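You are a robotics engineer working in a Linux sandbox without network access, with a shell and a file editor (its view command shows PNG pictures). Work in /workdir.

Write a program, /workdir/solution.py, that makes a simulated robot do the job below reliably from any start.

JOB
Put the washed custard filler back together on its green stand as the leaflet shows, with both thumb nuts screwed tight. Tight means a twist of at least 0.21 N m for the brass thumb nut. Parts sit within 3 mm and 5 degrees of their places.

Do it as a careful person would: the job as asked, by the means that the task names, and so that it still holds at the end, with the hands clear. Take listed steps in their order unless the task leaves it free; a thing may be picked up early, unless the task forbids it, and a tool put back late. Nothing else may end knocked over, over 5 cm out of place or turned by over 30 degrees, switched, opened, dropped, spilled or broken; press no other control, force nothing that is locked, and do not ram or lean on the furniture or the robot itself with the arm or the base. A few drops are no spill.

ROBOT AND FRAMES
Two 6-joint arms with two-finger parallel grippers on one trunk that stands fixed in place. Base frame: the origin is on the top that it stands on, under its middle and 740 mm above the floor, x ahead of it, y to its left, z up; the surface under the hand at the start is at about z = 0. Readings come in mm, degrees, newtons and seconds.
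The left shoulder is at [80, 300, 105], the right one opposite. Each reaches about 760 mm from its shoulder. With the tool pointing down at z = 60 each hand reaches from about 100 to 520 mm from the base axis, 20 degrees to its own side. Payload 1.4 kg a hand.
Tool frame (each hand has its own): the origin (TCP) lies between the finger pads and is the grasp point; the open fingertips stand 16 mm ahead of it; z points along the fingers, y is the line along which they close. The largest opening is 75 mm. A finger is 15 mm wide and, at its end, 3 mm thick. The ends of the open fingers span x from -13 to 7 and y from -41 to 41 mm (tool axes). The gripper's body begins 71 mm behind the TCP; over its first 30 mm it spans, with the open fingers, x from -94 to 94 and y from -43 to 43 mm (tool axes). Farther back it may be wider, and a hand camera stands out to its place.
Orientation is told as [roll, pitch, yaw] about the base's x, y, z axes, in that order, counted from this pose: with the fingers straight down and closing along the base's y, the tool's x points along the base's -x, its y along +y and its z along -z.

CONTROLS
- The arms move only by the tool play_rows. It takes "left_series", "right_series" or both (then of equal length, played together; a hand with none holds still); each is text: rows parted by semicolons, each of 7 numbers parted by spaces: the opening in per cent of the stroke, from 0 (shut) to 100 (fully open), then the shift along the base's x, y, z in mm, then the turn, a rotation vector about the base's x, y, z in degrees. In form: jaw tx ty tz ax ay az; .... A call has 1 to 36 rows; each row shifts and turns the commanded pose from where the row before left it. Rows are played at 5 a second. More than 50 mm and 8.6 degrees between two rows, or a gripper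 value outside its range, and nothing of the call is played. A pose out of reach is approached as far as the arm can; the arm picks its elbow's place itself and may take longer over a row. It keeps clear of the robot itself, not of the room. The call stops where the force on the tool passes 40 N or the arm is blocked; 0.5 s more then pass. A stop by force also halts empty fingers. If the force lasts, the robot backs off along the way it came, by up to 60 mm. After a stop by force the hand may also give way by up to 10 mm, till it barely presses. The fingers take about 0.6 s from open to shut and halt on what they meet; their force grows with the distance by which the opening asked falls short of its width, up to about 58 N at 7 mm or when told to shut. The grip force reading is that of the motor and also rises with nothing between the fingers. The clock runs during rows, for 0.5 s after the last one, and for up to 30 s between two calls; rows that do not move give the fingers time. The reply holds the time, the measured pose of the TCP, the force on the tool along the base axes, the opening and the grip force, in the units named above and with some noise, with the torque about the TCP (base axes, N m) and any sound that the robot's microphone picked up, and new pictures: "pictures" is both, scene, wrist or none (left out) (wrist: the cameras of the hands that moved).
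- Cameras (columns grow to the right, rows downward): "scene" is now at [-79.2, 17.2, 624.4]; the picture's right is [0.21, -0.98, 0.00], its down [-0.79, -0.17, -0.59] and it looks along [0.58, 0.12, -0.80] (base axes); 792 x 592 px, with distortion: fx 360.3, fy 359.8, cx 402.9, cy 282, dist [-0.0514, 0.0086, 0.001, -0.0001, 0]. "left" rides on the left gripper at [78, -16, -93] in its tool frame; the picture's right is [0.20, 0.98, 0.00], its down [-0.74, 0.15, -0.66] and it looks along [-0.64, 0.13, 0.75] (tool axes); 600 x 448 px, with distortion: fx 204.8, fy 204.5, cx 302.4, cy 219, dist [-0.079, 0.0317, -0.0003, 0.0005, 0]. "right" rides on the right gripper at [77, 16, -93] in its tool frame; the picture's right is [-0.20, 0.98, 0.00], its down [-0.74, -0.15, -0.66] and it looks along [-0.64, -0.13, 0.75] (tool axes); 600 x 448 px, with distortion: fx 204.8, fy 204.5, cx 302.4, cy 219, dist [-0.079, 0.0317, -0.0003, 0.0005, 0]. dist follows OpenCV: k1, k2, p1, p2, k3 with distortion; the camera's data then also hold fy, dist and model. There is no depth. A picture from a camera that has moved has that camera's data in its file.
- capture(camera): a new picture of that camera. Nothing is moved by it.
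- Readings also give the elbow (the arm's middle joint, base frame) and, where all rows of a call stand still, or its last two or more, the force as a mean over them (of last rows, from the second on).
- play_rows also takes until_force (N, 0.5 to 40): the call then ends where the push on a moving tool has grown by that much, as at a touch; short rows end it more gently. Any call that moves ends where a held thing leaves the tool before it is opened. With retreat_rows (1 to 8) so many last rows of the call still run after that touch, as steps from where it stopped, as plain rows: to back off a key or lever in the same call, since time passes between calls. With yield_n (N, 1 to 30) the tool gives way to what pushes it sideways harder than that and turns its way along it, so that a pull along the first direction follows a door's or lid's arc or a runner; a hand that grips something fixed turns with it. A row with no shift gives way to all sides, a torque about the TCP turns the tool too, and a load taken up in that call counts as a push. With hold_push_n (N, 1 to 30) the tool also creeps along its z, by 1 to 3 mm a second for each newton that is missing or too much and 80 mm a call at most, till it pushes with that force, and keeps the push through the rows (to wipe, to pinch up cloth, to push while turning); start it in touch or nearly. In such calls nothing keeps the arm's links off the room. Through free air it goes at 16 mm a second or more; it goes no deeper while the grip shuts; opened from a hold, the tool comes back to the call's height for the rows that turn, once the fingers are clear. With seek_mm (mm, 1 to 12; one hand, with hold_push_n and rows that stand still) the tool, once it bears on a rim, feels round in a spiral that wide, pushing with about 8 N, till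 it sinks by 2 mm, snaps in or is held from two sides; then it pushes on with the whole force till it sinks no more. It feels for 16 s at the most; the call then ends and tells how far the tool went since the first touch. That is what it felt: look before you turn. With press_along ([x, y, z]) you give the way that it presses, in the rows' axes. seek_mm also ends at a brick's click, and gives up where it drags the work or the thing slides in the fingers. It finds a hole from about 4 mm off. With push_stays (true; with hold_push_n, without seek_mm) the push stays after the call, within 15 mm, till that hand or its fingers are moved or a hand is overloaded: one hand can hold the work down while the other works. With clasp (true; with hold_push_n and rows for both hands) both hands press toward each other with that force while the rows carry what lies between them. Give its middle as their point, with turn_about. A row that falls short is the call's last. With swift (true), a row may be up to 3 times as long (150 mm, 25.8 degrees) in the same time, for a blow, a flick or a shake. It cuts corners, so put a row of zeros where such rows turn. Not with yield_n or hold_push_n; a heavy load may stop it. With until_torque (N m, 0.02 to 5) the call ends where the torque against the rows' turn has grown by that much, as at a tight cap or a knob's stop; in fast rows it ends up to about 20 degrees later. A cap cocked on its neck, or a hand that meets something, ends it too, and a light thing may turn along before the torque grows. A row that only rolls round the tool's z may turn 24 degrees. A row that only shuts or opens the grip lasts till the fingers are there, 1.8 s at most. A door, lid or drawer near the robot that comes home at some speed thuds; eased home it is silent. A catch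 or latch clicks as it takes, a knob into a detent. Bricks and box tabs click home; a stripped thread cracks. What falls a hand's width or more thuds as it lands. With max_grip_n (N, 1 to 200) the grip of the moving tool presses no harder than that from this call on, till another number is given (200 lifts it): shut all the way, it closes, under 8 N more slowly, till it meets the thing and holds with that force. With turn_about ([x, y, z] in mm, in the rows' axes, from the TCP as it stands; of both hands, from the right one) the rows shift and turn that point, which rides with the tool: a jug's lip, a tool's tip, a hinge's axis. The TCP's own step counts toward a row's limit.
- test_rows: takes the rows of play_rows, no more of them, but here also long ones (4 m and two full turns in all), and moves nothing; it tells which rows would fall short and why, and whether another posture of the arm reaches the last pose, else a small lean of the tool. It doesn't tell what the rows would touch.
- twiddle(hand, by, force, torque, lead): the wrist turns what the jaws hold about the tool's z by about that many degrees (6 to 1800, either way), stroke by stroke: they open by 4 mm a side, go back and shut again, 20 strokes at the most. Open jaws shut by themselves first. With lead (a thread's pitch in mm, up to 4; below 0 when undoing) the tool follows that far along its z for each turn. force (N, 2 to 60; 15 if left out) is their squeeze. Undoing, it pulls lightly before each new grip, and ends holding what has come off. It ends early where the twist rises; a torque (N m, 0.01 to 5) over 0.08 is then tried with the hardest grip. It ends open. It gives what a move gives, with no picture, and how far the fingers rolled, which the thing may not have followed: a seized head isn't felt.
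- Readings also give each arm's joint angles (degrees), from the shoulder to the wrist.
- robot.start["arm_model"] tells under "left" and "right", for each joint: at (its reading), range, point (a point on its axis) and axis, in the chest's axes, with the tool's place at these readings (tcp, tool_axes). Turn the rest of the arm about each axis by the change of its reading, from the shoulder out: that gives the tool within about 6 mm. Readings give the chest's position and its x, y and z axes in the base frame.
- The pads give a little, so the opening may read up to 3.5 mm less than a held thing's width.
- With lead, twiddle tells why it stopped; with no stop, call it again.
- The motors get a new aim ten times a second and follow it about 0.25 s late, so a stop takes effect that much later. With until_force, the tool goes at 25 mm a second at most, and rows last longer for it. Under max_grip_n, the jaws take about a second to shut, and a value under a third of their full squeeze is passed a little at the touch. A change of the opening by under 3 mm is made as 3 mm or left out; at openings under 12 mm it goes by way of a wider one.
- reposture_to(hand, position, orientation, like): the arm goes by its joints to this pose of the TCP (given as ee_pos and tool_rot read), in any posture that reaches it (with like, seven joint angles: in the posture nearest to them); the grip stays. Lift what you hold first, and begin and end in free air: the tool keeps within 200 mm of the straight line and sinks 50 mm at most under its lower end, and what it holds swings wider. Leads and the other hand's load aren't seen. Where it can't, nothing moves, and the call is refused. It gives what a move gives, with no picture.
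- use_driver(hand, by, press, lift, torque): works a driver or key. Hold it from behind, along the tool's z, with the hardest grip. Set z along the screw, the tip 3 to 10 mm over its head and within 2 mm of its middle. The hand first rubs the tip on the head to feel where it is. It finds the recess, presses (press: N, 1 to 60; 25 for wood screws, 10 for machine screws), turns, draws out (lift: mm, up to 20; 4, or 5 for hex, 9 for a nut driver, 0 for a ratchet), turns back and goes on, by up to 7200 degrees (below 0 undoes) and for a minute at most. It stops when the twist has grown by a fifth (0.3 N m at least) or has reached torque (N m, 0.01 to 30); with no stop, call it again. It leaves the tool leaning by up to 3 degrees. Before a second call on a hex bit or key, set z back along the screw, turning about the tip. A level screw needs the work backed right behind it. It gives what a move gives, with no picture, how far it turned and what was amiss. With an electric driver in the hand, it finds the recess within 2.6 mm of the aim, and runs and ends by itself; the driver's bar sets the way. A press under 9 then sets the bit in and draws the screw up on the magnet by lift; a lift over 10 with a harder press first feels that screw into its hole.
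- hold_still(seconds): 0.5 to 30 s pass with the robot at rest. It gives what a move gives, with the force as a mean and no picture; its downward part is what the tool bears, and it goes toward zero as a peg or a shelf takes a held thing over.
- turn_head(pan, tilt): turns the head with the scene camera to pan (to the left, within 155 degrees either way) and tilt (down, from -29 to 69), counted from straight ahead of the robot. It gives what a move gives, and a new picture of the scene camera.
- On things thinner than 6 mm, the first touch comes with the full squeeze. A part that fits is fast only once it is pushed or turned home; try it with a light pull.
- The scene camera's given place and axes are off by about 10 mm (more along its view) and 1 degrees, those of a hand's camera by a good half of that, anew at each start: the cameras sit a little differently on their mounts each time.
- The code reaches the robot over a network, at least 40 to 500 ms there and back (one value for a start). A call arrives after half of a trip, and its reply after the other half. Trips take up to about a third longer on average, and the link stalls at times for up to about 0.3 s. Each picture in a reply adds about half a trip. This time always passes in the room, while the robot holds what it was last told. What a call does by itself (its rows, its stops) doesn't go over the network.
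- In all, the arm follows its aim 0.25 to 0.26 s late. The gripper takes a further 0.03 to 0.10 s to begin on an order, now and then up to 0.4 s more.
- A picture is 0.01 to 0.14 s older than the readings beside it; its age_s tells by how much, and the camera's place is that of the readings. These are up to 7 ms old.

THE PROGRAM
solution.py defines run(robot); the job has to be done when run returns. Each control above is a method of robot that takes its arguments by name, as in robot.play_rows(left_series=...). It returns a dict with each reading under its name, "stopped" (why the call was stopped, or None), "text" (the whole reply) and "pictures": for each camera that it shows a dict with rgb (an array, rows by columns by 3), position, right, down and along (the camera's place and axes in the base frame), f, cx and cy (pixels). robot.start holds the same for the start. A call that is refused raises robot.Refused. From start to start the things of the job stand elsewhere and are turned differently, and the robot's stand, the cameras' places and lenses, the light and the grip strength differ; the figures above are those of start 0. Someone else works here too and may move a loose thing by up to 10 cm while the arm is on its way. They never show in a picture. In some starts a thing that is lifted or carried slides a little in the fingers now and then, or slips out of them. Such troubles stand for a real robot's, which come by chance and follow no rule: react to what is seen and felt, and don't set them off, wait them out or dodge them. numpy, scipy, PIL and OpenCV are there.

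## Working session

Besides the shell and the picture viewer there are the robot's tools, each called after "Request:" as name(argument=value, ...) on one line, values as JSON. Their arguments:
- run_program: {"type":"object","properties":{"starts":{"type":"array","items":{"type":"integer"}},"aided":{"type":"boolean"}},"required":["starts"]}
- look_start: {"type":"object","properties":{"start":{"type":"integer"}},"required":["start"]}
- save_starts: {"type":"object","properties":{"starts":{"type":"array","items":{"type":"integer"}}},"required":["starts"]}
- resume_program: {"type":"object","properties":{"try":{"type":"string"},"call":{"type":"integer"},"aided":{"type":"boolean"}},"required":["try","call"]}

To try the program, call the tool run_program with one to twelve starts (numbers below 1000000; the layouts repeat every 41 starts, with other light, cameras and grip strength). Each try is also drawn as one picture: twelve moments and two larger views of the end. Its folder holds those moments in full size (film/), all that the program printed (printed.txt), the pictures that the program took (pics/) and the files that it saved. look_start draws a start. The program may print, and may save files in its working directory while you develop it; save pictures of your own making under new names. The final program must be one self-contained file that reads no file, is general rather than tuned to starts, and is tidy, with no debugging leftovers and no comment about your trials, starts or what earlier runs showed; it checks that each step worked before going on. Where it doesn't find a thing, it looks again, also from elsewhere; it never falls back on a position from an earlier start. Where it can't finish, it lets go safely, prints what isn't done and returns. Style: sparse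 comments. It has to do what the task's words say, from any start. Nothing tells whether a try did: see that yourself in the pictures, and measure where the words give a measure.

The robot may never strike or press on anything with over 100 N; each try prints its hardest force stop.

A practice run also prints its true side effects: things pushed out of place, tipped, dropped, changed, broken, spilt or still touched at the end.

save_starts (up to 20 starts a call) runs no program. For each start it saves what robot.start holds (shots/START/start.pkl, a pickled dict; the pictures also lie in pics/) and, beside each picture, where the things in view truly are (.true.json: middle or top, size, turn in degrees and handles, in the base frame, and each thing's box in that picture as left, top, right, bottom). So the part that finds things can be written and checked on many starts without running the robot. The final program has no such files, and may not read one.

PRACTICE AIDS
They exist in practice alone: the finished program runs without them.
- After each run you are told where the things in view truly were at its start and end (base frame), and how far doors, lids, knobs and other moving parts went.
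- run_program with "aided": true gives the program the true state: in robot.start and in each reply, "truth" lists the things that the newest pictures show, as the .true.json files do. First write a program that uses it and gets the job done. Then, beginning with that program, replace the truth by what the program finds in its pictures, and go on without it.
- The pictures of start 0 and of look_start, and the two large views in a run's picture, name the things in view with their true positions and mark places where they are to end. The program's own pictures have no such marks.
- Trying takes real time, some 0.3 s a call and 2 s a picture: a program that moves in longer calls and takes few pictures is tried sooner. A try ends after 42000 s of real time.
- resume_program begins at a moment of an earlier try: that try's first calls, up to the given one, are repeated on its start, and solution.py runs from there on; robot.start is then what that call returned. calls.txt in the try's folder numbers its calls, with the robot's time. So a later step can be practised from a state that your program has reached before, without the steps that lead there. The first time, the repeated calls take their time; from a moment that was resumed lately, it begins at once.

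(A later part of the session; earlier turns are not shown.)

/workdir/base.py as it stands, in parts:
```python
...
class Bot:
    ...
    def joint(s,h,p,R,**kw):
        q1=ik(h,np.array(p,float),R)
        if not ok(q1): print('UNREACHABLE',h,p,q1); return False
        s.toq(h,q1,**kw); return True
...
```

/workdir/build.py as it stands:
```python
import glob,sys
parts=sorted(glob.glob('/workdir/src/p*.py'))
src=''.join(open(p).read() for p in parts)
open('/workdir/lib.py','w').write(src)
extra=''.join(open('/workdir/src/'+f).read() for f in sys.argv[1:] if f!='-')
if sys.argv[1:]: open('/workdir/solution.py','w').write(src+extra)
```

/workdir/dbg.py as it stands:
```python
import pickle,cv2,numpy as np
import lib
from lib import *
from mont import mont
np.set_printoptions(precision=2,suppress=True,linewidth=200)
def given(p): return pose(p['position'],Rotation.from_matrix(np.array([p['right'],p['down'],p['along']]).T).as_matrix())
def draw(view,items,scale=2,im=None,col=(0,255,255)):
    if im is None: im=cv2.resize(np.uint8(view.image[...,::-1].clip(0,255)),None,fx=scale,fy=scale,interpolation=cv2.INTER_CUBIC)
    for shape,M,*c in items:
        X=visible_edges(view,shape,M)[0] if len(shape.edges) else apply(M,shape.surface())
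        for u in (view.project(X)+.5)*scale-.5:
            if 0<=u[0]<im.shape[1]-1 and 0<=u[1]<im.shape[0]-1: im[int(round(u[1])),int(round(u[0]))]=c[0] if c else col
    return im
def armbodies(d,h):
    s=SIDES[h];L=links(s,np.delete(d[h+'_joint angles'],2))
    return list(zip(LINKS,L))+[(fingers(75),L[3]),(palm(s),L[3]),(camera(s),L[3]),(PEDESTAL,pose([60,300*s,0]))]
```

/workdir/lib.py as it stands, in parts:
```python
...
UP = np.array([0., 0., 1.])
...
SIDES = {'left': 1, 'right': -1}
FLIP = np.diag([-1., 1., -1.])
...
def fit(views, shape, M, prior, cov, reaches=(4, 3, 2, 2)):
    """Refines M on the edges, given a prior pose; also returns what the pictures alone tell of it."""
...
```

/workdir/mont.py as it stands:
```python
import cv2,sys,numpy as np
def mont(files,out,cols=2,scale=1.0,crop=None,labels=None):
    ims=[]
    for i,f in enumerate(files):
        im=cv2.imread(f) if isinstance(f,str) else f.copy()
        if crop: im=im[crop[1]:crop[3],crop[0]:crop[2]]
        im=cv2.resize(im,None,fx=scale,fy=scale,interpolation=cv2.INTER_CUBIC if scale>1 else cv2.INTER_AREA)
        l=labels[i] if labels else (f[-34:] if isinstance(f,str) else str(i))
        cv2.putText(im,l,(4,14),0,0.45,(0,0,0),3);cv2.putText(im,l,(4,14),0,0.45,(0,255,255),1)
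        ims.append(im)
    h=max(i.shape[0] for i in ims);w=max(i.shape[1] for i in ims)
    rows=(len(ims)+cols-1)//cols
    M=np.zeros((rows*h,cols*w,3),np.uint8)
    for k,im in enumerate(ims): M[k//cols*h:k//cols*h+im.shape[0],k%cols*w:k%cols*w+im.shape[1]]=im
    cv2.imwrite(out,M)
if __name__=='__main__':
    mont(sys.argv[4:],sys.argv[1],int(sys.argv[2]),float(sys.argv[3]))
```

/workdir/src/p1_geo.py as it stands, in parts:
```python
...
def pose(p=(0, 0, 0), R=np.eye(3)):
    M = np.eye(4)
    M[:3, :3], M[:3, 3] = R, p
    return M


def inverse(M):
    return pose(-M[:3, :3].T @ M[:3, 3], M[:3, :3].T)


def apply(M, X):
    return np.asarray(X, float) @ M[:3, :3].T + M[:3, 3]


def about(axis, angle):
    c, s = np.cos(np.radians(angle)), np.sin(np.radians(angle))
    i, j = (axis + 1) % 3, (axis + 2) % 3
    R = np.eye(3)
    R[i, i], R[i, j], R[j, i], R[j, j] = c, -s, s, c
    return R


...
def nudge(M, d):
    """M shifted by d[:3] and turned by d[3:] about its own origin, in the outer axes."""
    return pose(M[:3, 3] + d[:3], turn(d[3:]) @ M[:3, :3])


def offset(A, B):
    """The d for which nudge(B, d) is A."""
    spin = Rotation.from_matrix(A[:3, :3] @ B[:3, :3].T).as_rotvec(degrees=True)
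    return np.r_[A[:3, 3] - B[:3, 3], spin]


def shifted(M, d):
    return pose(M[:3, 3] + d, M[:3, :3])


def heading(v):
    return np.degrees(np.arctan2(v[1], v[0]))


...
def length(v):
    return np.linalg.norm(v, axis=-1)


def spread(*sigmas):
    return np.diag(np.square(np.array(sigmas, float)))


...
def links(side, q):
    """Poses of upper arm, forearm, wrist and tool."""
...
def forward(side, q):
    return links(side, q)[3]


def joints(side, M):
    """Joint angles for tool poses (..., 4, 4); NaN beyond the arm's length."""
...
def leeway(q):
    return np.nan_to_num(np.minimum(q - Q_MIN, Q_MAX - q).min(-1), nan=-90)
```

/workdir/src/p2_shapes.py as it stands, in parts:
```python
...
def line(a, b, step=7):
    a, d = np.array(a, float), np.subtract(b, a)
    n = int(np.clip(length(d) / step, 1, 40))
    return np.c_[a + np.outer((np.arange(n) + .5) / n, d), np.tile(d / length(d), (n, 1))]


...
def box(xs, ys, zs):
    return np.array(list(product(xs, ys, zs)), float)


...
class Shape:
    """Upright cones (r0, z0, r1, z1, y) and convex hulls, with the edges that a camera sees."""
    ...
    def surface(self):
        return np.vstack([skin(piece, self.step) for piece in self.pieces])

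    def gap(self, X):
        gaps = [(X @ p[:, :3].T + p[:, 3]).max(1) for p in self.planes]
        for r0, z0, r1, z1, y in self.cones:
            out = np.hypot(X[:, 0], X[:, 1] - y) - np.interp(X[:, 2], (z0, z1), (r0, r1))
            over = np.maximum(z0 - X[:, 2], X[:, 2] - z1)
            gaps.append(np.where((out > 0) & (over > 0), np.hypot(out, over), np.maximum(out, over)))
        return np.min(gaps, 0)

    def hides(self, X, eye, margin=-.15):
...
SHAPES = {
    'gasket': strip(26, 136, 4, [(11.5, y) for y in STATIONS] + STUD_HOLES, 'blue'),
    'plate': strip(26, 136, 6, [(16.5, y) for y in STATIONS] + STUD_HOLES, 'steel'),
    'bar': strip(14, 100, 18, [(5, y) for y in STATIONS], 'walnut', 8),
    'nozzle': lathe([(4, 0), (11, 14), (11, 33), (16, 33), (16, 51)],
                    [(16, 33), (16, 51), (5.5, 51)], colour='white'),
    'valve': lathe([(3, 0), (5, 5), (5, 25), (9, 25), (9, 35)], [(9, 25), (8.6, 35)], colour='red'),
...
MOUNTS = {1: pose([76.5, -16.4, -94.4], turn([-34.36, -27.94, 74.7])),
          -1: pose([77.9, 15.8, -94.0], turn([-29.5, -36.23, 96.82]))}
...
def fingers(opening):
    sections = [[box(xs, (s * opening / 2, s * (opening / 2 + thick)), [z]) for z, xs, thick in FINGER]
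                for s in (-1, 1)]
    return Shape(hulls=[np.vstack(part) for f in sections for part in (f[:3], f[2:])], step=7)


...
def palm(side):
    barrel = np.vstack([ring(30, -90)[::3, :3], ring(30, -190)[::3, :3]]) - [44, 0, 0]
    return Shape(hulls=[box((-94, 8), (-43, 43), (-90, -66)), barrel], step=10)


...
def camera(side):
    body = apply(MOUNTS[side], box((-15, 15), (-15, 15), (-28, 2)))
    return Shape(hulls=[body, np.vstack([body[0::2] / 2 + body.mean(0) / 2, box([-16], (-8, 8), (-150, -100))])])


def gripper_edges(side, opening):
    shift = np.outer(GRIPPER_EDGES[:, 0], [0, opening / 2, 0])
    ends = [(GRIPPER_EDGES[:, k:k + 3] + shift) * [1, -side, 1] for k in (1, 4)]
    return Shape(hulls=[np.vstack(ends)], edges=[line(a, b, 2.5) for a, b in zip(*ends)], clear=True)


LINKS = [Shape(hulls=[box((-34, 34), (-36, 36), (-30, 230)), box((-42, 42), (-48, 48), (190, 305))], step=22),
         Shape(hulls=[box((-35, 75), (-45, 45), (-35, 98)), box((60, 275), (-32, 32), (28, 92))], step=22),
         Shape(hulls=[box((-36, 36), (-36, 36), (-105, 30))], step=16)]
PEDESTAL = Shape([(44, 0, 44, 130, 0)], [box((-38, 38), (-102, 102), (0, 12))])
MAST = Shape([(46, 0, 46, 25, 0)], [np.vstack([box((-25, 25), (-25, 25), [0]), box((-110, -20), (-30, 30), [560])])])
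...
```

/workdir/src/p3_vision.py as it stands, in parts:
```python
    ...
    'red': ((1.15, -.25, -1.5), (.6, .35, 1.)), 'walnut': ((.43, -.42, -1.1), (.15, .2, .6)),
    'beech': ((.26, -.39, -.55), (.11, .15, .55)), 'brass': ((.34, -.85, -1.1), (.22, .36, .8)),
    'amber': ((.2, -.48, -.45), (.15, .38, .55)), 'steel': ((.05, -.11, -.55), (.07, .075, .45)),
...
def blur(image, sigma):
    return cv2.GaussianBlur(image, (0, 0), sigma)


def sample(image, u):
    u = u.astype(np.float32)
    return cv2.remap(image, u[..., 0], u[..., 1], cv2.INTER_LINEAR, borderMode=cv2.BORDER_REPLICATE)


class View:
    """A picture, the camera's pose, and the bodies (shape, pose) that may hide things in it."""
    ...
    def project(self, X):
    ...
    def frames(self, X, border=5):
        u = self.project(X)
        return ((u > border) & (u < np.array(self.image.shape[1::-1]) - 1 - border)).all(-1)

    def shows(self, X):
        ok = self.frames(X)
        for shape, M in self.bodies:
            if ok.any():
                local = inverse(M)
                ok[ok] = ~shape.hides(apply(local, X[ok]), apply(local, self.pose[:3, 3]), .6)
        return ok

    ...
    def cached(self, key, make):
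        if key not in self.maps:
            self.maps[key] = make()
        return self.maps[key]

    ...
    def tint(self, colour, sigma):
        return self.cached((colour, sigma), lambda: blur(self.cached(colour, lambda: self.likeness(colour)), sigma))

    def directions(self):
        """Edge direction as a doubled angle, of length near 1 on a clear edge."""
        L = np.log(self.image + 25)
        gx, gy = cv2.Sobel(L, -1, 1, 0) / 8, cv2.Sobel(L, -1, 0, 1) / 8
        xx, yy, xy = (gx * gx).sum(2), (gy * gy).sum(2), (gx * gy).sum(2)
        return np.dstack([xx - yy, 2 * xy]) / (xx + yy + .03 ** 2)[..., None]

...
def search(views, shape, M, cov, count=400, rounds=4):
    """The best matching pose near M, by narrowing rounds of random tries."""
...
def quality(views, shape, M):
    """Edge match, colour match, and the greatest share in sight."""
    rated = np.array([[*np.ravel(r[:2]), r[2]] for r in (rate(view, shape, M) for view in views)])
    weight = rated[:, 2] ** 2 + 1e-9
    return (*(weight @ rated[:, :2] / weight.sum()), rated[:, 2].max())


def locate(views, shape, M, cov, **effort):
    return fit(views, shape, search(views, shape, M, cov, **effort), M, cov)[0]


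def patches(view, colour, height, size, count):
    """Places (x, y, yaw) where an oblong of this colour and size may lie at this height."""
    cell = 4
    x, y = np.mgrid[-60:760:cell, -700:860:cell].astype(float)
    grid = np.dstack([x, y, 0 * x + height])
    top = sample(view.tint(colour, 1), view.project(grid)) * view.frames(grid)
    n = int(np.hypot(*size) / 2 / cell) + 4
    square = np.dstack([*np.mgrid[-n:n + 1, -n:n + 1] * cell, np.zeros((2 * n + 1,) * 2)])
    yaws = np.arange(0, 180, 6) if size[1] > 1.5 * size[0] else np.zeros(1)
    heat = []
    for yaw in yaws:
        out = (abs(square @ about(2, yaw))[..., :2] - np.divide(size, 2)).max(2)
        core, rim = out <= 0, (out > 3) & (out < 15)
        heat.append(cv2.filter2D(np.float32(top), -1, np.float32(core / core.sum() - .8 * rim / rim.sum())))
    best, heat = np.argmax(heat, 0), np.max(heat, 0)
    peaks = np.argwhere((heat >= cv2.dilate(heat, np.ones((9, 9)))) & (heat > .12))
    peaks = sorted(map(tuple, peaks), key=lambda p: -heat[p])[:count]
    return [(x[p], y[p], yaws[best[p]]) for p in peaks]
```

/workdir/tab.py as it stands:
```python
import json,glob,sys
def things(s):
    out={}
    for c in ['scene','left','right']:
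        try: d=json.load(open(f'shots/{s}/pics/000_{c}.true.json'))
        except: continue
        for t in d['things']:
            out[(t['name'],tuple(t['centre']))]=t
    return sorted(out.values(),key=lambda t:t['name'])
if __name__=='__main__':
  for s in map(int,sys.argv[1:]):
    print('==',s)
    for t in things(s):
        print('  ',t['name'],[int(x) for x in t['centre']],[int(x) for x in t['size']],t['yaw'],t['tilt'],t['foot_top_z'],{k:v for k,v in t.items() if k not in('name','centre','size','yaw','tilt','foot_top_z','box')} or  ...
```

```bash
cd /workdir/src && python - <<'E'
s=open('p2_shapes.py').read()
i=s.index('MAST =')
s=s[:i]+'''MAST = Shape([(46, 0, 46, 25, 0)], [np.vstack([box((-25, 25), (-25, 25), [0]), box((-130, -60), (-30, 30), [560])])])
RAILS = [box((-125, 100), (y - 10, y + 10), (0, 16)) for y in (-38, 38)]
SHAPES['rails'] = Shape(hulls=RAILS, colour='beech', edges=[
    line([-125, y, 16], [100, y, 16]) for y in (-48, -28, 28, 48)] + [
    line([x, y - 9, 16], [x, y + 9, 16], 3) for x in (-125, 100) for y in (-38, 38)])
SHAPES['leaflet'] = Shape(
    hulls=[np.vstack([box((0, 190), (-212, 212), [0]), box((152, 162), (-212, 212), [264])])], clear=True,
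    edges=[line([x, -208, z], [x, 208, z]) for x, z in ((0, 0), (152, 264))]
    + [line([0, y, 0], [152, y, 264]) for y in (-212, 212)])
WALL = Shape(hulls=[box((-500, 500), (0, 60), (0, 700))])
'''
open('p2_shapes.py','w').write(s)
E
cat > p4_rig.py <<'E'


# ---------------------------------------------------------------- calibration

class Calibration:
    """Kalman filter over joint offsets, their drift, backlash, camera mounts and the stand's pose."""

    SCENE, STAND = slice(48, 54), slice(54, 60)
    DRIFT = np.array([.04, .12, .12, .12, .06, .06])

    def __init__(self):
        arm = [1.2, 1.2, 1.2, 3, 3, 3, *self.DRIFT, .06, .03, .03, .03, .04, .04, 5, 3.5, 5.5, .5, .5, .5]
        self.P = spread(*arm, *arm, 10, 10, 15, 1.2, 1.2, 1.2, 40, 40, .1, .03, .03, 8)
        self.x = np.zeros(60)
        for side in SIDES.values():
            self.x[self.block(side, 2)] = .2, .06, .06, .06, .1, .1
        self.origin = pose()

    @staticmethod
    def block(side, k):
        start = 12 * (1 - side) + 6 * k
        return slice(start, start + 6)

    def error(self, side, pull, x=None):
        fixed, drift, backlash = ((self.x if x is None else x)[self.block(side, k)] for k in range(3))
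        return fixed + drift - backlash * pull

    def mount(self, side, x=None):
        return nudge(MOUNTS[side], (self.x if x is None else x)[self.block(side, 3)])

    def stand(self, x=None):
        return nudge(self.origin, (self.x if x is None else x)[self.STAND])

    def moved(self, side, degrees):
        keep, block = np.exp(-degrees / 60), self.block(side, 1)
        self.x[block] *= keep
        self.P[block] *= keep
        self.P[:, block] *= keep
        self.P[block, block] += spread(*self.DRIFT) * (1 - keep ** 2)

    def loosen(self, shift, spin):
        self.P[self.STAND, self.STAND] += spread(shift, shift, 0, 0, 0, spin)

    def linearise(self, model, x):
        M = model(x)
        return M, np.transpose([offset(model(x + .01 * e), M) / .01 for e in np.eye(len(x))])

    def measure(self, view, shape, eye, thing, least=.45):
        """Fits the shape, whose pose is thing(x), in a view from eye(x), and learns from it."""
        view.pose = eye(self.x)

        def model(x):
            return view.pose @ inverse(eye(x)) @ thing(x)

        expected, H = self.linearise(model, self.x)
        floor = spread(.1, .1, .1, .04, .04, .04)
        cov = H @ self.P @ H.T + floor
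        wide = np.trace(cov[:3, :3]) > 3 ** 2
        for effort in (1, 3) if wide else (0, 1):
            M = search([view], shape, expected, cov * (1.5 if wide else 9), 900 * effort, 6) if effort else expected
            M, known = fit([view], shape, M, expected, 9 * cov, (4, 3, 2, 2) if effort else (3, 2, 2))
            edge, _, share = quality([view], shape, M)
            miss = offset(M, expected)
            if edge > least and share > .12 and miss @ np.linalg.solve(9 * cov, miss) < 12:
                break
        else:
            return False
        noise = np.linalg.inv(known + np.linalg.inv(9 * cov)) + floor
        x = self.x
        for _ in range(3 if wide else 1):
            predicted, H = self.linearise(model, x) if x is not self.x else (expected, H)
            gain = self.P @ H.T @ np.linalg.inv(H @ self.P @ H.T + noise)
            x = self.x + gain @ (offset(M, predicted) + H @ (x - self.x))
        self.x, self.P = x, self.P - gain @ H @ self.P
        self.P = (self.P + self.P.T) / 2
        view.pose = eye(self.x)
        return True


# ---------------------------------------------------------------- arms

class Trouble(Exception):
    pass


class Arm:
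    """Moves in joint space and feeds forward the sag and friction that it learns per joint."""

    SLACK = np.array([.35, 1.05, 1.25, .9, .65, .85])

    def __init__(self, robot, name, calibration):
        self.robot, self.name, self.side, self.calibration = robot, name, SIDES[name], calibration
        self.lag = np.c_[np.zeros(6), self.SLACK]
        self.lag_cov = np.array([spread(.6, .2 * slack) for slack in self.SLACK])
        self.jaw, self.held, self.grip = 75., None, None
        self.read(robot.start)
        self.aim = self.q.copy()

    def read(self, reply):
        self.reply = reply
        R = Rotation.from_euler('xyz', reply[self.name + '_tool_rot'], degrees=True).as_matrix()
        self.q = joints(self.side, pose(reply[self.name + '_ee_pos'], R @ FLIP))
        self.opening = reply[self.name + '_opening']
        self.force = np.array(reply[self.name + '_ft_force'])
        self.moment = np.array(reply[self.name + '_moment'])

    def pull(self):
        return np.clip((self.aim - self.q - self.lag[:, 0]) / self.lag[:, 1], -1, 1)

    def angles(self):
        return self.q + self.calibration.error(self.side, self.pull())

    def tool(self):
        return forward(self.side, self.angles())

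    def hand(self, M, opening):
        return [(fingers(round(opening)), M), (palm(self.side), M), (camera(self.side), M)]

    def bodies(self, q=None, opening=None):
        *frames, M = links(self.side, self.angles() if q is None else q)
        return self.hand(M, self.opening if opening is None else opening) + list(zip(LINKS, frames))

    def play(self, aims=(), still=0, jaws=None, picture=False, **options):
        """Sends joint aims as rows; tells whether they all ran."""
        rows, before, start = [], self.aim, self.q
        aims = [*aims, *[aims[-1] if len(aims) else self.aim] * still]
        for aim, jaw in zip(aims, [self.jaw] * len(aims) if jaws is None else jaws):
            d = offset(forward(self.side, aim), forward(self.side, before))
            n = int(max(length(d[:3]) / 44, length(d[3:]) / 7.8)) + 1
            between = [forward(self.side, q) for q in np.linspace(before, aim, n + 1)]
            rows += [np.r_[jaw / .75, offset(b, a)] for a, b in zip(between, between[1:])]
            before, self.jaw = aim, jaw
        self.aim, ran = before, True
        while rows and ran:
            text = ';'.join(' '.join(f'{v:.4f}' for v in row) for row in rows[:36])
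            rows = rows[36:]
            self.read(self.robot.play_rows(**{self.name + '_series': text}, **options,
                                           pictures='wrist' if picture and not rows else 'none'))
            ran = not self.reply['stopped'] and not any('out of reach' in key for key in self.reply)
        if not ran:
            self.aim = self.q.copy()
        self.calibration.moved(self.side, abs(self.q - start).max())
        self.lag_cov[:, 0, 0] += min(abs(self.q - start).max() / 60, .5) ** 2 * np.array([.1, 1, 1, .6, .3, .1])
        return ran

    def aims(self, path):
        """Aims that make the joints follow a path of true angles, and the way each goes last."""
        path = np.asarray(path)
        steps = np.diff(np.vstack([self.angles(), path]), axis=0)
        ways = np.sign(steps) * (abs(steps) > .012)
        for k in range(1, len(ways)):
            ways[k] = np.where(ways[k], ways[k], ways[k - 1])
        return path - self.calibration.error(self.side, ways) + self.lag[:, 0] + self.lag[:, 1] * ways, ways[-1]

    def follow(self, path, still=1, **options):
        """Follows a path through free air and learns from where the joints come to rest."""
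        aims, ways = self.aims(path)
        travel = abs(np.diff(np.vstack([self.angles(), path]), axis=0)).sum(0)
        if not self.play(aims, still, **options):
            return False
        for j in np.flatnonzero((travel > .5) & (ways != 0)):
            h, P = np.array([1, ways[j]]), self.lag_cov[j]
            gain = P @ h / (h @ P @ h + .13 ** 2)
            self.lag[j] += gain * (self.aim[j] - self.q[j] - h @ self.lag[j])
            self.lag_cov[j] = P - np.outer(gain, h @ P) + spread(.04, .02)
        self.lag[:, 1] = self.lag[:, 1].clip(.4 * self.SLACK, 2 * self.SLACK)
        return True

    def straight(self, A, B, step):
        d = offset(B, A)
        n = int(max(length(d[:3]), 3 * length(d[3:])) / step) + 1
        path = joints(self.side, np.array([nudge(A, d * k) for k in np.linspace(0, 1, n + 1)[1:]]))
        if leeway(path).min() < -3:
            raise Trouble('a straight move is out of reach')
        return path

    def swing(self, stops):
        """A path through joint-space stops that starts and ends gently."""
        stops = np.array(stops)
        cost = [max(*abs(b - a) / 6, length(offset(forward(self.side, b), forward(self.side, a))[:3]) / 32, 1e-3)
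                for a, b in zip(stops, stops[1:])]
        along = np.r_[0, np.cumsum(cost)]
        t = np.linspace(0, 1, int(1.3 * along[-1]) + 4)[1:]
        t = (.35 * t + .65 * t * t * (3 - 2 * t)) * along[-1]
        return np.transpose([np.interp(t, along, column) for column in stops.T])

    def run_up(self, M):
        """Joint angles from which every joint comes onto M the way that it goes on downwards."""
        goal = joints(self.side, M)
        down = joints(self.side, shifted(M, -5 * UP)) - goal
        return goal - np.where(abs(down) > .05, np.sign(down), 1) * np.maximum(abs(down), .7), goal

    def settle(self, M, tolerance, point=(0, 0, 8), tries=4, picture=False):
        """Brings the tool to M, coming from above, till the given points of it are near enough."""
        point = np.atleast_2d(point)
        for _ in range(tries):
            start, goal = self.run_up(M)
            if not leeway(goal) > -3:
                raise Trouble('a place is out of reach')
            back = np.linspace(self.angles(), start, int(abs(start - self.angles()).max() / 1.5) + 3)[1:]
            self.follow([*back, *np.linspace(start, goal, 6)], picture=picture)
            miss = apply(self.tool(), point) - apply(M, point)
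            if length(miss[:, :2]).max() < tolerance and abs(miss[:, 2]).max() < 1 + tolerance:
                return True
        return False

    def set_jaw(self, opening, force=200, picture=False):
        self.jaw = opening
        self.play(still=3, max_grip_n=force, picture=picture)

    def picture(self):
        if self.name not in self.reply.get('pictures', {}):
            self.play(still=1, picture=True)
        return self.reply['pictures'][self.name]

    def eye(self):
        """The camera's present pose as a function of the calibration."""
        q, pull, known = self.q, self.pull(), self.calibration
        return lambda x: forward(self.side, q + known.error(self.side, pull, x)) @ known.mount(self.side, x)
E
cat > p5_world.py <<'E'


# ---------------------------------------------------------------- what is where

# Kind: how many, height of its foot, height and size of its coloured patch, least edge and colour match.
KINDS = {
    'gasket': (1, 16, 20, (52, 272), .6, .5), 'plate': (1, 16, 22, (52, 272), .52, .4),
    'rack': (1, 0, 40, (111, 200), .5, .5), 'bar': (1, 3, 15, (28, 200), .5, .35),
    'valve': (3, 24, 55, (18, 18), .33, .3), 'piston': (3, 0, 25, (44, 44), .48, .45),
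    'barrel': (3, 0, 31, (48, 48), .5, .5), 'nut': (2, 0, 12, (28, 28), .7, .4),
    'nozzle': (3, 0, 42, (32, 32), .52, .35),
}
STRIPS = ('gasket', 'plate', 'bar')


class Part:
    def __init__(self, kind, M, match=0.):
        self.kind, self.shape, self.pose, self.match = kind, SHAPES[kind], M, match
        self.seat = self.arm = None

    def middle(self):
        return apply(self.pose, self.shape.centre)


def clearance(mine, others, enough=40., floor=True):
    """The least gap between two sets of bodies, and between the first set and the table."""
    least = enough
    centres = np.array([apply(M, shape.centre) for shape, M in others])
    radii = np.array([shape.radius for shape, _ in others])
    for shape, M in mine:
        X = apply(M, shape.surface())
        if floor:
            least = min(least, X[:, 2].min())
        for k in np.flatnonzero(length(centres - apply(M, shape.centre)) - radii - shape.radius < least):
            other, N = others[k]
            Y = apply(inverse(N), X)
            Y = Y[((Y > other.low - max(least, 0)) & (Y < other.high + max(least, 0))).all(1)]
            if len(Y):
                least = min(least, other.gap(Y).min())
    return least


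class World:
    def __init__(self, robot):
        self.robot, self.calibration = robot, Calibration()
        self.arms = [Arm(robot, name, self.calibration) for name in SIDES]
        self.parts, self.fixtures = [], {}
        self.has_stand = False

    def bodies(self, skip=(), stand=True):
        """Everything known but the arms' moving links."""
        M = self.calibration.stand()
        for part in self.parts:
            if part.seat is not None:
                part.pose = M @ part.seat
            elif part.arm:
                part.pose = part.arm.tool() @ part.arm.grip
        return [*((PEDESTAL, pose([60, 300 * side, 0])) for side in SIDES.values()), *self.fixtures.values(),
                *[(STAND, M)] * (stand and self.has_stand), *((p.shape, p.pose) for p in self.parts if p not in skip)]

    def obstacles(self, arm, skip=()):
        other = self.arms[arm is self.arms[0]]
        return [*self.bodies([arm.held, *skip]), *other.bodies(), (MAST, pose())]

    def scene_view(self, picture):
        given = pose(picture['position'], Rotation.from_matrix(
            np.transpose([picture[axis] for axis in ('right', 'down', 'along')])).as_matrix())
        view = View(picture, given)
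        view.eye = lambda x: given @ nudge(pose(), x[Calibration.SCENE])
        view.own, view.blurred = [body for arm in self.arms for body in arm.bodies()], True
        return view

    def wrist_view(self, arm):
        view = View(arm.picture(), pose())
        view.eye, view.blurred = arm.eye(), False
        view.pose = view.eye(self.calibration.x)
        view.mounted = [shape for shape, _ in arm.hand(pose(), arm.opening)[:2]]
        view.side, view.own = arm.side, self.arms[arm is self.arms[0]].bodies()
        return view

    def prepare(self, view, skip=(), stand=True):
        view.pose = view.eye(self.calibration.x)
        view.bodies = view.own + self.bodies(skip, stand)
        if not view.blurred:
            tool = view.pose @ inverse(self.calibration.mount(view.side))
            view.bodies += [(shape, tool) for shape in view.mounted]
        return view

    def gauge_gripper(self, arm):
        known = self.calibration
        return known.measure(View(arm.picture(), pose()), gripper_edges(arm.side, arm.opening),
                             lambda x: known.mount(arm.side, x), lambda x: pose())

    def gauge(self, view):
        known = self.calibration
        return known.measure(self.prepare(view, stand=False), STAND, view.eye, known.stand, .4)

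    def find_stand(self, view):
        self.prepare(view, stand=False)
        for x, y, yaw in patches(view, 'green', 8, (70, 280), 3):
            M = locate([view], STAND, pose([x, y, 0], about(2, yaw)), spread(15, 20, 6, .5, .5, 4), count=800)
            if min(quality([view], STAND, M)[:2]) > .45:
                known = self.calibration
                known.origin, known.x[known.STAND] = pose([*M[:2, 3], 0], about(2, heading(M[:3, 0]))), 0
                known.loosen(30, 6)
                self.has_stand = True
                return self.gauge(view)
        return False

    def find_leaflet(self, view):
        shape, found = SHAPES['leaflet'], []
        self.fixtures.pop('leaflet', None)
        self.prepare(view)
        for x, y in product(range(450, 700, 50), range(-300, 400, 60)):
            M = search([view], shape, pose([x, y, 0]), spread(20, 25, 1, .3, .3, 2), 150, 3)
            edge, _, share = quality([view], shape, M)
            found.append((edge * min(share, .7), len(found), M))
        score, _, M = max(found)
        if score > .25:
            self.fixtures['leaflet'] = shape, locate([view], shape, M, spread(5, 5, 1, .3, .3, 1))
        return score > .25

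    def find_rails(self, views):
        plate = next(part for part in self.parts if part.kind == 'plate')
        for view in views:
            self.prepare(view)
        starts = [pose([*plate.pose[:2, 3], 0], plate.pose[:3, :3] @ about(2, yaw)) for yaw in (0, 180)]
        found = [locate(views, SHAPES['rails'], M, spread(15, 15, .5, .2, .2, 2)) for M in starts]
        M = max(found, key=lambda M: sum(quality(views, SHAPES['rails'], M)[:2]))
        if quality(views, SHAPES['rails'], M)[0] > .4:
            self.fixtures['rails'] = SHAPES['rails'], M

    def count(self, kind):
        return sum(part.kind == kind for part in self.parts)

    def missing(self):
        return [kind for kind, (count, *_) in KINDS.items() if self.count(kind) < count]

    def match(self, views, kind, M):
        """How well a part of this kind at M fits the pictures; below 1 it is not there."""
        edge, colour, share = quality(views, SHAPES[kind], M)
        return min(edge / KINDS[kind][4], (edge / KINDS[kind][4] + colour / KINDS[kind][5]) / 2,
                   1.3 * colour / KINDS[kind][5]) * min(1, share / .45)

    def discover(self, view, kind):
        count, foot, height, size = KINDS[kind][:4]
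        shape, found = SHAPES[kind], []
        others = self.prepare(view).bodies
        long = size[1] > 60
        for x, y, yaw in patches(view, shape.colour, height, size, 4 if long else 24):
            at = np.array([[x, y, height]])
            if not view.shows(at)[0] and not long or MAST.hides(at, view.pose[:3, 3] + [60, 0, -30], 15)[0] and view.blurred:
                continue
            cov = spread(12, 20, 6, 3 if kind == 'bar' else .5, .5, 4) if long else spread(10, 10, .7, .4, .4, .1)
            M = locate([view], shape, pose([x, y, foot], about(2, yaw)), cov, count=400 if long else 120, rounds=3 + long)
            found.append(Part(kind, M, self.match([view], kind, M)))
        for part in sorted(found, key=lambda p: -p.match):
            known = [(p.shape, p.pose) for p in self.parts if (p.kind, kind) != ('rack', 'valve')]
            known += [body for body in self.bodies(self.parts) if body[0] is not WALL]
            if part.match > 1 and self.count(kind) < count and clearance([(shape, part.pose)], known, 0, False) > -10:
                self.parts.append(part)
E
cd .. && python build.py && cat > /tmp/l.py <<'E'
import sys; sys.path.insert(0,'/workdir')
from dbg import *
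import time
class R: pass
ims=[]
for s in range(0,46,1):
    r=R();r.start=pickle.load(open(f'shots/{s}/start.pkl','rb'));w=World(r);t=time.time()
    g=[w.gauge_gripper(a) for a in w.arms];v=w.scene_view(r.start['pictures']['scene'])
    ok=w.find_stand(v);lf=w.find_leaflet(v)
    for k in KINDS:
        w.discover(v,k)
        if k=='rack' and w.count('plate'): w.find_rails([v])
    F=w.fixtures;pl=[p for p in w.parts if p.kind=='plate']
    print(s,g,ok,lf and F['leaflet'][1][:2,3].round(),'rails' in F and offset(F['rails'][1],pl[0].pose)[:2].round(),{k:KINDS[k][0]-w.count(k) for k in w.missing()},'%.1f'%(time.time()-t))
    if s in(1,8,22,27): v.bodies=[];ims.append(draw(v,[b for b in w.bodies() if len(b[0].edges)],1.6)[:640,100:1100])
mont(ims,'/tmp/a.png',2,.8)
E
python /tmp/l.py
```

```text
0 [True, True] True [552.  59.] [4. 0.] {'valve': 2, 'nozzle': 1} 5.9
1 [True, True] True [ 537. -166.] [1. 3.] {'nozzle': 2} 6.0
2 [True, True] True [592. 109.] [2. 3.] {'valve': 2, 'nozzle': 2} 5.8
3 [True, True] True [538. -36.] [ 2. -0.] {'barrel': 3, 'nozzle': 2} 5.7
4 [True, True] True [ 603. -119.] [11.  2.] {'bar': 1, 'piston': 1, 'nozzle': 2} 5.8
5 [True, True] True [595. -35.] [2. 2.] {'bar': 1, 'nozzle': 1} 5.8
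6 [True, True] True [540. 220.] [3. 2.] {'valve': 1, 'nut': 1, 'nozzle': 2} 6.2
7 [True, True] True [503. 222.] [4. 1.] {'valve': 2, 'nozzle': 2} 6.4
8 [True, True] True [ 606. -104.] [1. 3.] {'bar': 1, 'piston': 1, 'nut': 2, 'nozzle': 2} 5.4
9 [True, True] True [550. -32.] [2. 1.] {'nozzle': 2} 6.0
10 [True, True] True [597. 274.] [2. 1.] {'barrel': 1, 'nut': 1, 'nozzle': 2} 6.7
11 [True, True] True [586.   6.] [1. 1.] {'nozzle': 2} 6.1
12 [True, True] True [606. 194.] [3. 2.] {'valve': 1, 'nozzle': 2} 6.2
13 [True, True] True [540.  -3.] [1. 2.] {'valve': 1, 'nut': 1, 'nozzle': 3} 5.5
14 [True, True] True [565. 136.] False {'valve': 2, 'barrel': 2, 'nozzle': 3} 5.4
15 [True, True] True [581. 164.] [3. 2.] {'valve': 2, 'piston': 1, 'barrel': 1, 'nut': 1, 'nozzle': 3} 5.3
16 [True, True] True [572.  95.] [3. 2.] {'valve': 1, 'piston': 1, 'nozzle': 3} 5.6
17 [True, True] True [ 581. -134.] [ 4. -0.] {'piston': 1, 'nozzle': 3} 5.9
18 [True, True] True [597. 100.] [2. 2.] {'valve': 2, 'piston': 1, 'nozzle': 2} 5.5
19 [True, True] True [546. -27.] [3. 2.] {'nozzle': 3} 5.8
20 [True, True] True [602.  -3.] [2. 2.] {'piston': 1, 'nozzle': 2} 6.7
21 [True, True] True [591.  -8.] [1. 2.] {'nozzle': 3} 5.8
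22 [True, True] True [570. 169.] [3. 2.] {'rack': 1, 'valve': 1, 'piston': 1, 'barrel': 1, 'nozzle': 3} 5.9
23 [True, True] True [574. -61.] [11.  2.] {'bar': 1, 'nut': 1, 'nozzle': 3} 5.5
24 [True, True] True [588.  -6.] False {'barrel': 2, 'nozzle': 3} 5.6
25 [True, True] True [593. 156.] False {'rack': 1, 'valve': 3, 'nut': 1, 'nozzle': 3} 6.0
26 [True, True] True [ 538. -119.] [2. 2.] {'nozzle': 1} 6.2
27 [True, True] True [546. 155.] [4. 2.] {'valve': 2, 'piston': 1, 'nozzle': 3} 5.9
28 [True, True] True [540. 225.] [5. 1.] {'valve': 2, 'piston': 1, 'nozzle': 2} 6.3
29 [True, True] True [598.  -5.] [1. 1.] {'nut': 1, 'nozzle': 3} 5.8
30 [True, True] True [548.  -0.] [2. 3.] {'valve': 1, 'barrel': 1, 'nozzle': 3} 5.7
31 [True, True] True [520. -48.] [3. 1.] {'bar': 1, 'nozzle': 3} 5.5
32 [True, True] True [592. -85.] [-9. -1.] {'bar': 1, 'nozzle': 3} 5.5
33 [True, True] True [560.  69.] [1. 2.] {'barrel': 1, 'nozzle': 2} 6.0
34 [True, True] True [587. 202.] [3. 2.] {'valve': 1, 'nut': 1, 'nozzle': 2} 5.9
35 [True, True] True [597.  95.] [3. 2.] {'valve': 1, 'nozzle': 3} 5.7
36 [True, True] True [568. 136.] [2. 2.] {'nozzle': 2} 6.0
37 [True, True] True [587. -46.] [-1.  2.] {'nozzle': 3} 5.8
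38 [True, True] True [603. 127.] [3. 2.] {'nut': 1, 'nozzle': 3} 6.5
39 [True, True] True [553. 263.] [ 4. -0.] {'valve': 2, 'nut': 2, 'nozzle': 2} 6.1
40 [True, True] True [589.  -2.] False {'barrel': 1, 'nozzle': 2} 5.7
41 [True, True] True [549.  56.] [5. 1.] {'valve': 2, 'nozzle': 1} 5.6
42 [True, True] True [ 535. -156.] [2. 2.] {'nozzle': 3} 5.9
43 [True, True] True [589. 105.] [2. 2.] {'valve': 2, 'nozzle': 3} 5.6
44 [True, True] True [545. -27.] [-1.  3.] {'barrel': 3, 'nozzle': 3} 5.3
45 [True, True] True [597. -99.] [  6. -74.] {'bar': 1, 'piston': 1, 'nozzle': 2} 5.6
```

View /tmp/a.png

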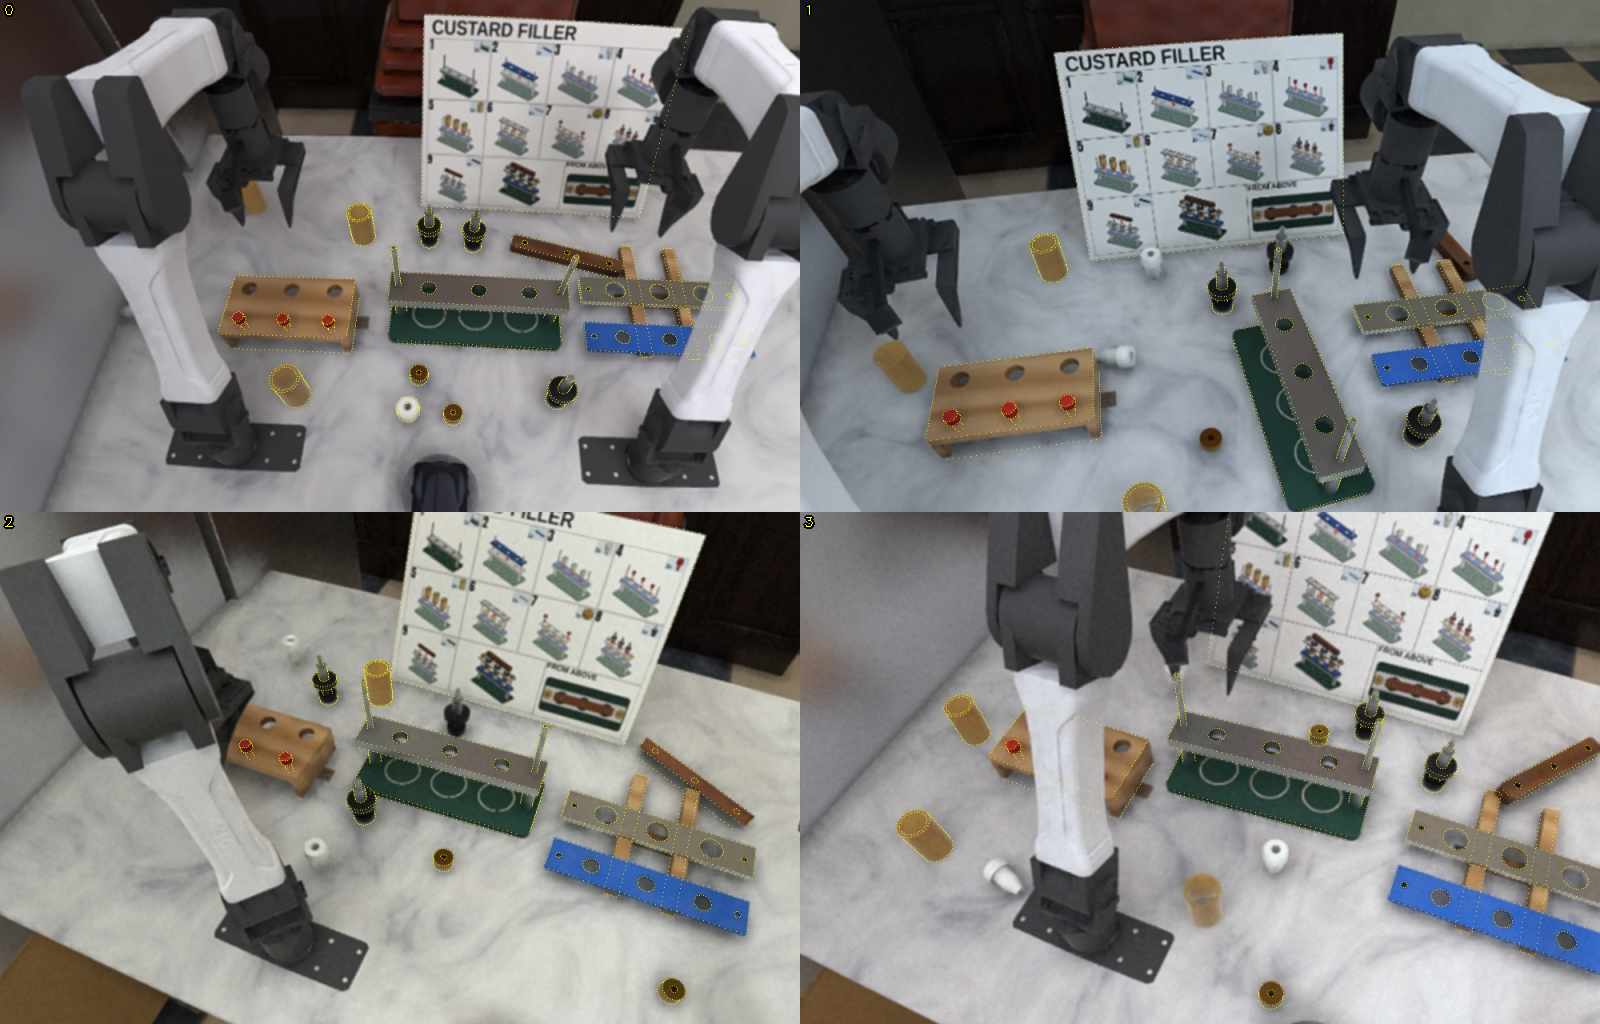

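```bash
cd /workdir && cat > /tmp/l.py <<'E'
import sys; sys.path.insert(0,'/workdir')
from dbg import *
from tab import things
class R: pass
ims=[];L=[]
for s in (0,3,8,13,19,22,27,31,36,44):
    r=R();r.start=pickle.load(open(f'shots/{s}/start.pkl','rb'));w=World(r)
    v=w.scene_view(r.start['pictures']['scene']);w.find_stand(v);w.prepare(v)
    for t in things(s):
        if t['name']=='white nozzle' and t['tilt']<5 and v.shows(np.array([t['centre']],float))[0]:
            sh=SHAPES['nozzle'];M=locate([v],sh,pose([*t['centre'][:2],0]),spread(6,6,.7,.4,.4,.1))
            u=v.project(apply(M,[0,0,26])).astype(int);c=lambda im,k:im[k*(u[1]-20):k*(u[1]+20),k*(u[0]-20):k*(u[0]+20)]
            a=c(draw(v,[(sh,M)],4),4);b=cv2.resize(np.uint8(c(v.tint('white',.5),1)*255),(160,160))
            ims.append(np.vstack([a,np.dstack([b]*3)]));L.append('%d %.2f %.2f'%(s,*quality([v],sh,M)[:2]))
mont(ims[:18],'/tmp/a.png',9,1,labels=L)
E
python /tmp/l.py
```

```text
(no output)
```

View /tmp/a.png

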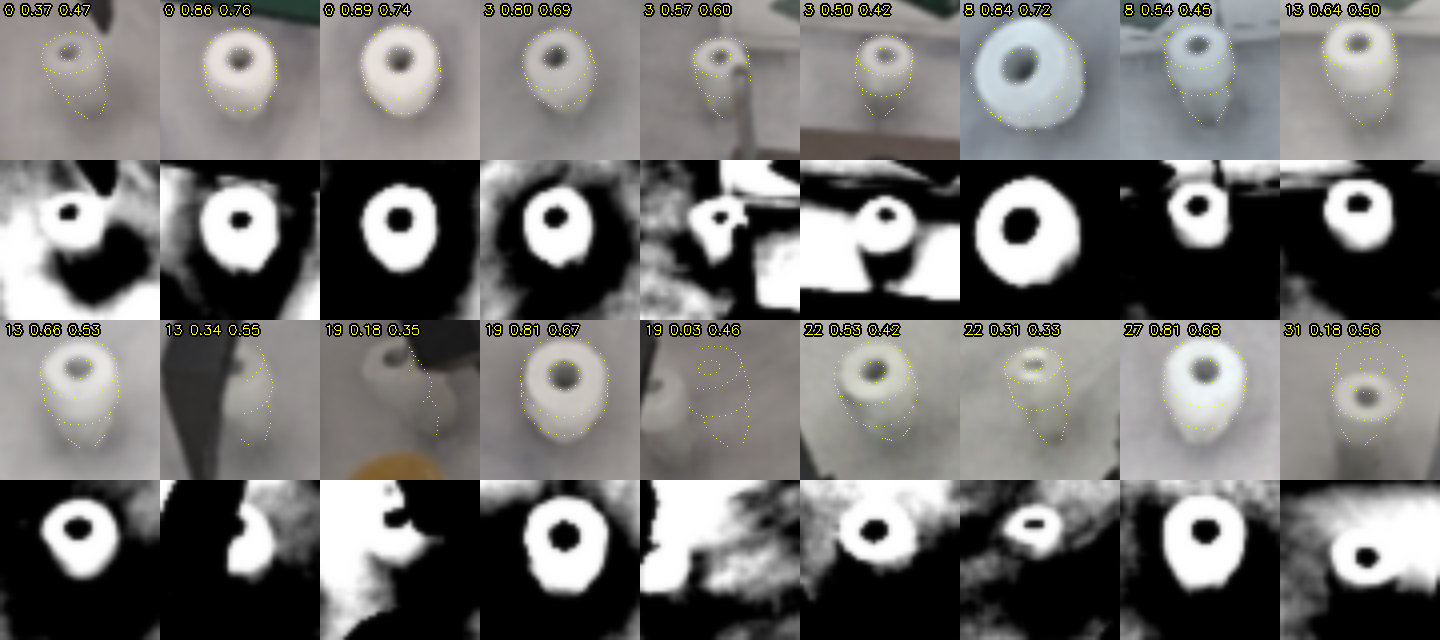

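```bash
cd /workdir/src && python - <<'E'
s=open('p3_vision.py').read()
i=s.index('def patches')
s=s[:i]+'''def patches(view, colour, height, size, count):
    """Places (x, y, yaw) where an oblong of this colour and size may lie at this height."""
    cell = 2 if colour == 'white' else 4
    x, y = np.mgrid[-60:760:cell, -700:860:cell].astype(float)
    grid = np.dstack([x, y, 0 * x + height])
    long = size[1] > 60
    yaws, heat = np.arange(0, 180, 6) if long else np.zeros(1), []
    if colour == 'white':
        tones = sample(view.cached('tones', view.tones), view.project(grid))
        bright, bore = (cv2.morphologyEx(tones[..., 2], kind, cv2.getStructuringElement(cv2.MORPH_ELLIPSE, (n, n)))
                        for kind, n in ((cv2.MORPH_TOPHAT, 23), (cv2.MORPH_BLACKHAT, 9)))
        pale = blur(np.float32((length(tones[..., :2]) < .12) & (tones[..., 2] > -1)), 4) ** 3
        heat = [(blur(bright.clip(0, .4), 4) + blur(bore.clip(0, .5), 1.5)) * pale * view.frames(grid)]
    else:
        top = np.float32(sample(view.tint(colour, 1), view.project(grid)) * view.frames(grid))
        n = int(np.hypot(*size) / 2 / cell) + 4
        square = np.dstack([*np.mgrid[-n:n + 1, -n:n + 1] * cell, np.zeros((2 * n + 1,) * 2)])
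        for yaw in yaws:
            out = (abs(square @ about(2, yaw))[..., :2] - np.divide(size, 2)).max(2)
            core, rim = out <= 0, (out > 3) & (out < 15)
            heat.append(cv2.filter2D(top, -1, np.float32(core / core.sum() - .8 * rim / rim.sum())))
    best, heat = np.argmax(heat, 0), np.float32(np.max(heat, 0))
    peaks = (heat >= cv2.dilate(heat, np.ones((9, 9)))) & (heat > .1)
    if not long:
        peaks[peaks] = view.shows(grid[peaks])
    order = np.argsort(-heat[peaks])[:count]
    return np.c_[x[peaks], y[peaks], yaws[best[peaks]]][order]
'''
s=s.replace("(xx + yy + .03 ** 2)","(xx + yy + .02 ** 2)")
s=s.replace("'brass': ((.34, -.85, -1.1), (.22, .36, .8))","'brass': ((.38, -.85, -1.15), (.28, .4, .85))")
open('p3_vision.py','w').write(s)
s=open('p5_world.py').read()
s=s.replace('''            at = np.array([[x, y, height]])
            if not view.shows(at)[0] and not long or MAST.hides(at, view.pose[:3, 3] + [60, 0, -30], 15)[0] and view.blurred:
                continue
''','''            if MAST.gap(np.array([[x, y, 0]]))[0] < 15:
                continue
''')
open('p5_world.py','w').write(s)
s=open('p2_shapes.py').read()
s=s.replace("[(16, 33), (16, 51), (5.5, 51)], colour='white')","[(16, 51), (16, 51), (5.5, 51), (5.5, 51), (5.5, 51)], colour='white')")
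open('p2_shapes.py','w').write(s)
E
cd .. && python build.py && cat > /tmp/l.py <<'E'
import sys; sys.path.insert(0,'/workdir')
from dbg import *
from tab import things
class R: pass
A=[]
for s in range(0,46,2):
    r=R();r.start=pickle.load(open(f'shots/{s}/start.pkl','rb'));w=World(r)
    v=w.scene_view(r.start['pictures']['scene']);w.find_stand(v);w.find_leaflet(v)
    for k in KINDS:
        if k!='nozzle': w.discover(v,k)
    w.prepare(v);sh=SHAPES['nozzle'];T=[t['centre'][:2] for t in things(s) if t['name']=='white nozzle']
    for i,(x,y,_) in enumerate(patches(v,'white',51,(32,32),16)):
        if MAST.gap(np.array([[x,y,0]]))[0]<15: continue
        M=locate([v],sh,pose([x,y,0]),spread(5,5,.7,.4,.4,.1),count=120,rounds=3)
        A.append((s,i,min([np.hypot(*(t-M[:2,3])) for t in T]+[999]),*quality([v],sh,M),*M[:2,3]))
A=np.array(A);g=A[:,2]<25
print(g.sum());print(A[g][np.argsort(A[g,3])][:10]);print(A[g,1].max());print(A[~g][np.argsort(-A[~g,3])][:18])
E
python /tmp/l.py
```

```text
51
[[ 40.    14.    10.49   0.37   0.37   0.78 569.53 282.35]
 [  0.     8.     6.8    0.4    0.4    1.   127.4   98.23]
 [ 18.    14.    11.87   0.42   0.5    1.   212.39 141.53]
 [ 16.     3.    10.7    0.53   0.39   1.   430.02 525.35]
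 [  0.     3.     5.93   0.53   0.47   1.   406.51 373.74]
 [ 22.    15.    11.52   0.55   0.33   1.   546.61 557.94]
 [ 30.     1.     0.4    0.59   0.47   0.82 446.4  398.01]
 [ 36.     2.     6.89   0.59   0.37   0.96 420.1  476.56]
 [ 24.     0.    12.76   0.6    0.47   1.   526.   -46.34]
 [ 10.     5.    19.59   0.61   0.22   0.99 478.33 340.77]]
15.0
[[  24.      8.    569.18    0.71   -0.07    0.1    89.66 -392.66]
 [  28.      0.     28.21    0.67    0.46    1.    482.5   191.24]
 [  28.     11.     28.53    0.67    0.46    1.    482.39  190.94]
 [  28.      8.     27.99    0.66    0.47    1.    483.17  191.19]
 [   8.      3.    509.04    0.65   -0.08    0.24   38.24 -354.07]
 [  38.     14.    194.54    0.63   -0.03    0.17  148.26  358.43]
 [  10.     10.    723.11    0.63   -0.04    0.18   30.8  -318.41]
 [  36.      4.    552.91    0.62   -0.02    0.25   35.8  -347.41]
 [  16.     13.    534.58    0.6    -0.01    0.18   33.31 -323.8 ]
 [  12.     15.    321.63    0.57    0.45    0.89  416.5  -108.18]
 [  18.     12.    495.91    0.56    0.1     0.22   28.22 -311.62]
 [  28.      2.     26.13    0.54    0.37    1.    410.97  622.18]
 [  10.      2.    768.83    0.48   -0.12    0.6    31.56 -366.04]
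 [  32.      2.    565.93    0.44   -0.07    0.45   30.19 -349.99]
 [  44.      2.    562.19    0.42   -0.03    0.43   32.35 -353.74]
 [   2.      2.    373.56    0.41    0.5     0.21  600.22  294.51]
 [   4.      3.    301.21    0.4    -0.08    0.46   30.59 -360.62]
 [  30.      4.    416.82    0.4    -0.06    0.45   30.58 -352.28]]
```

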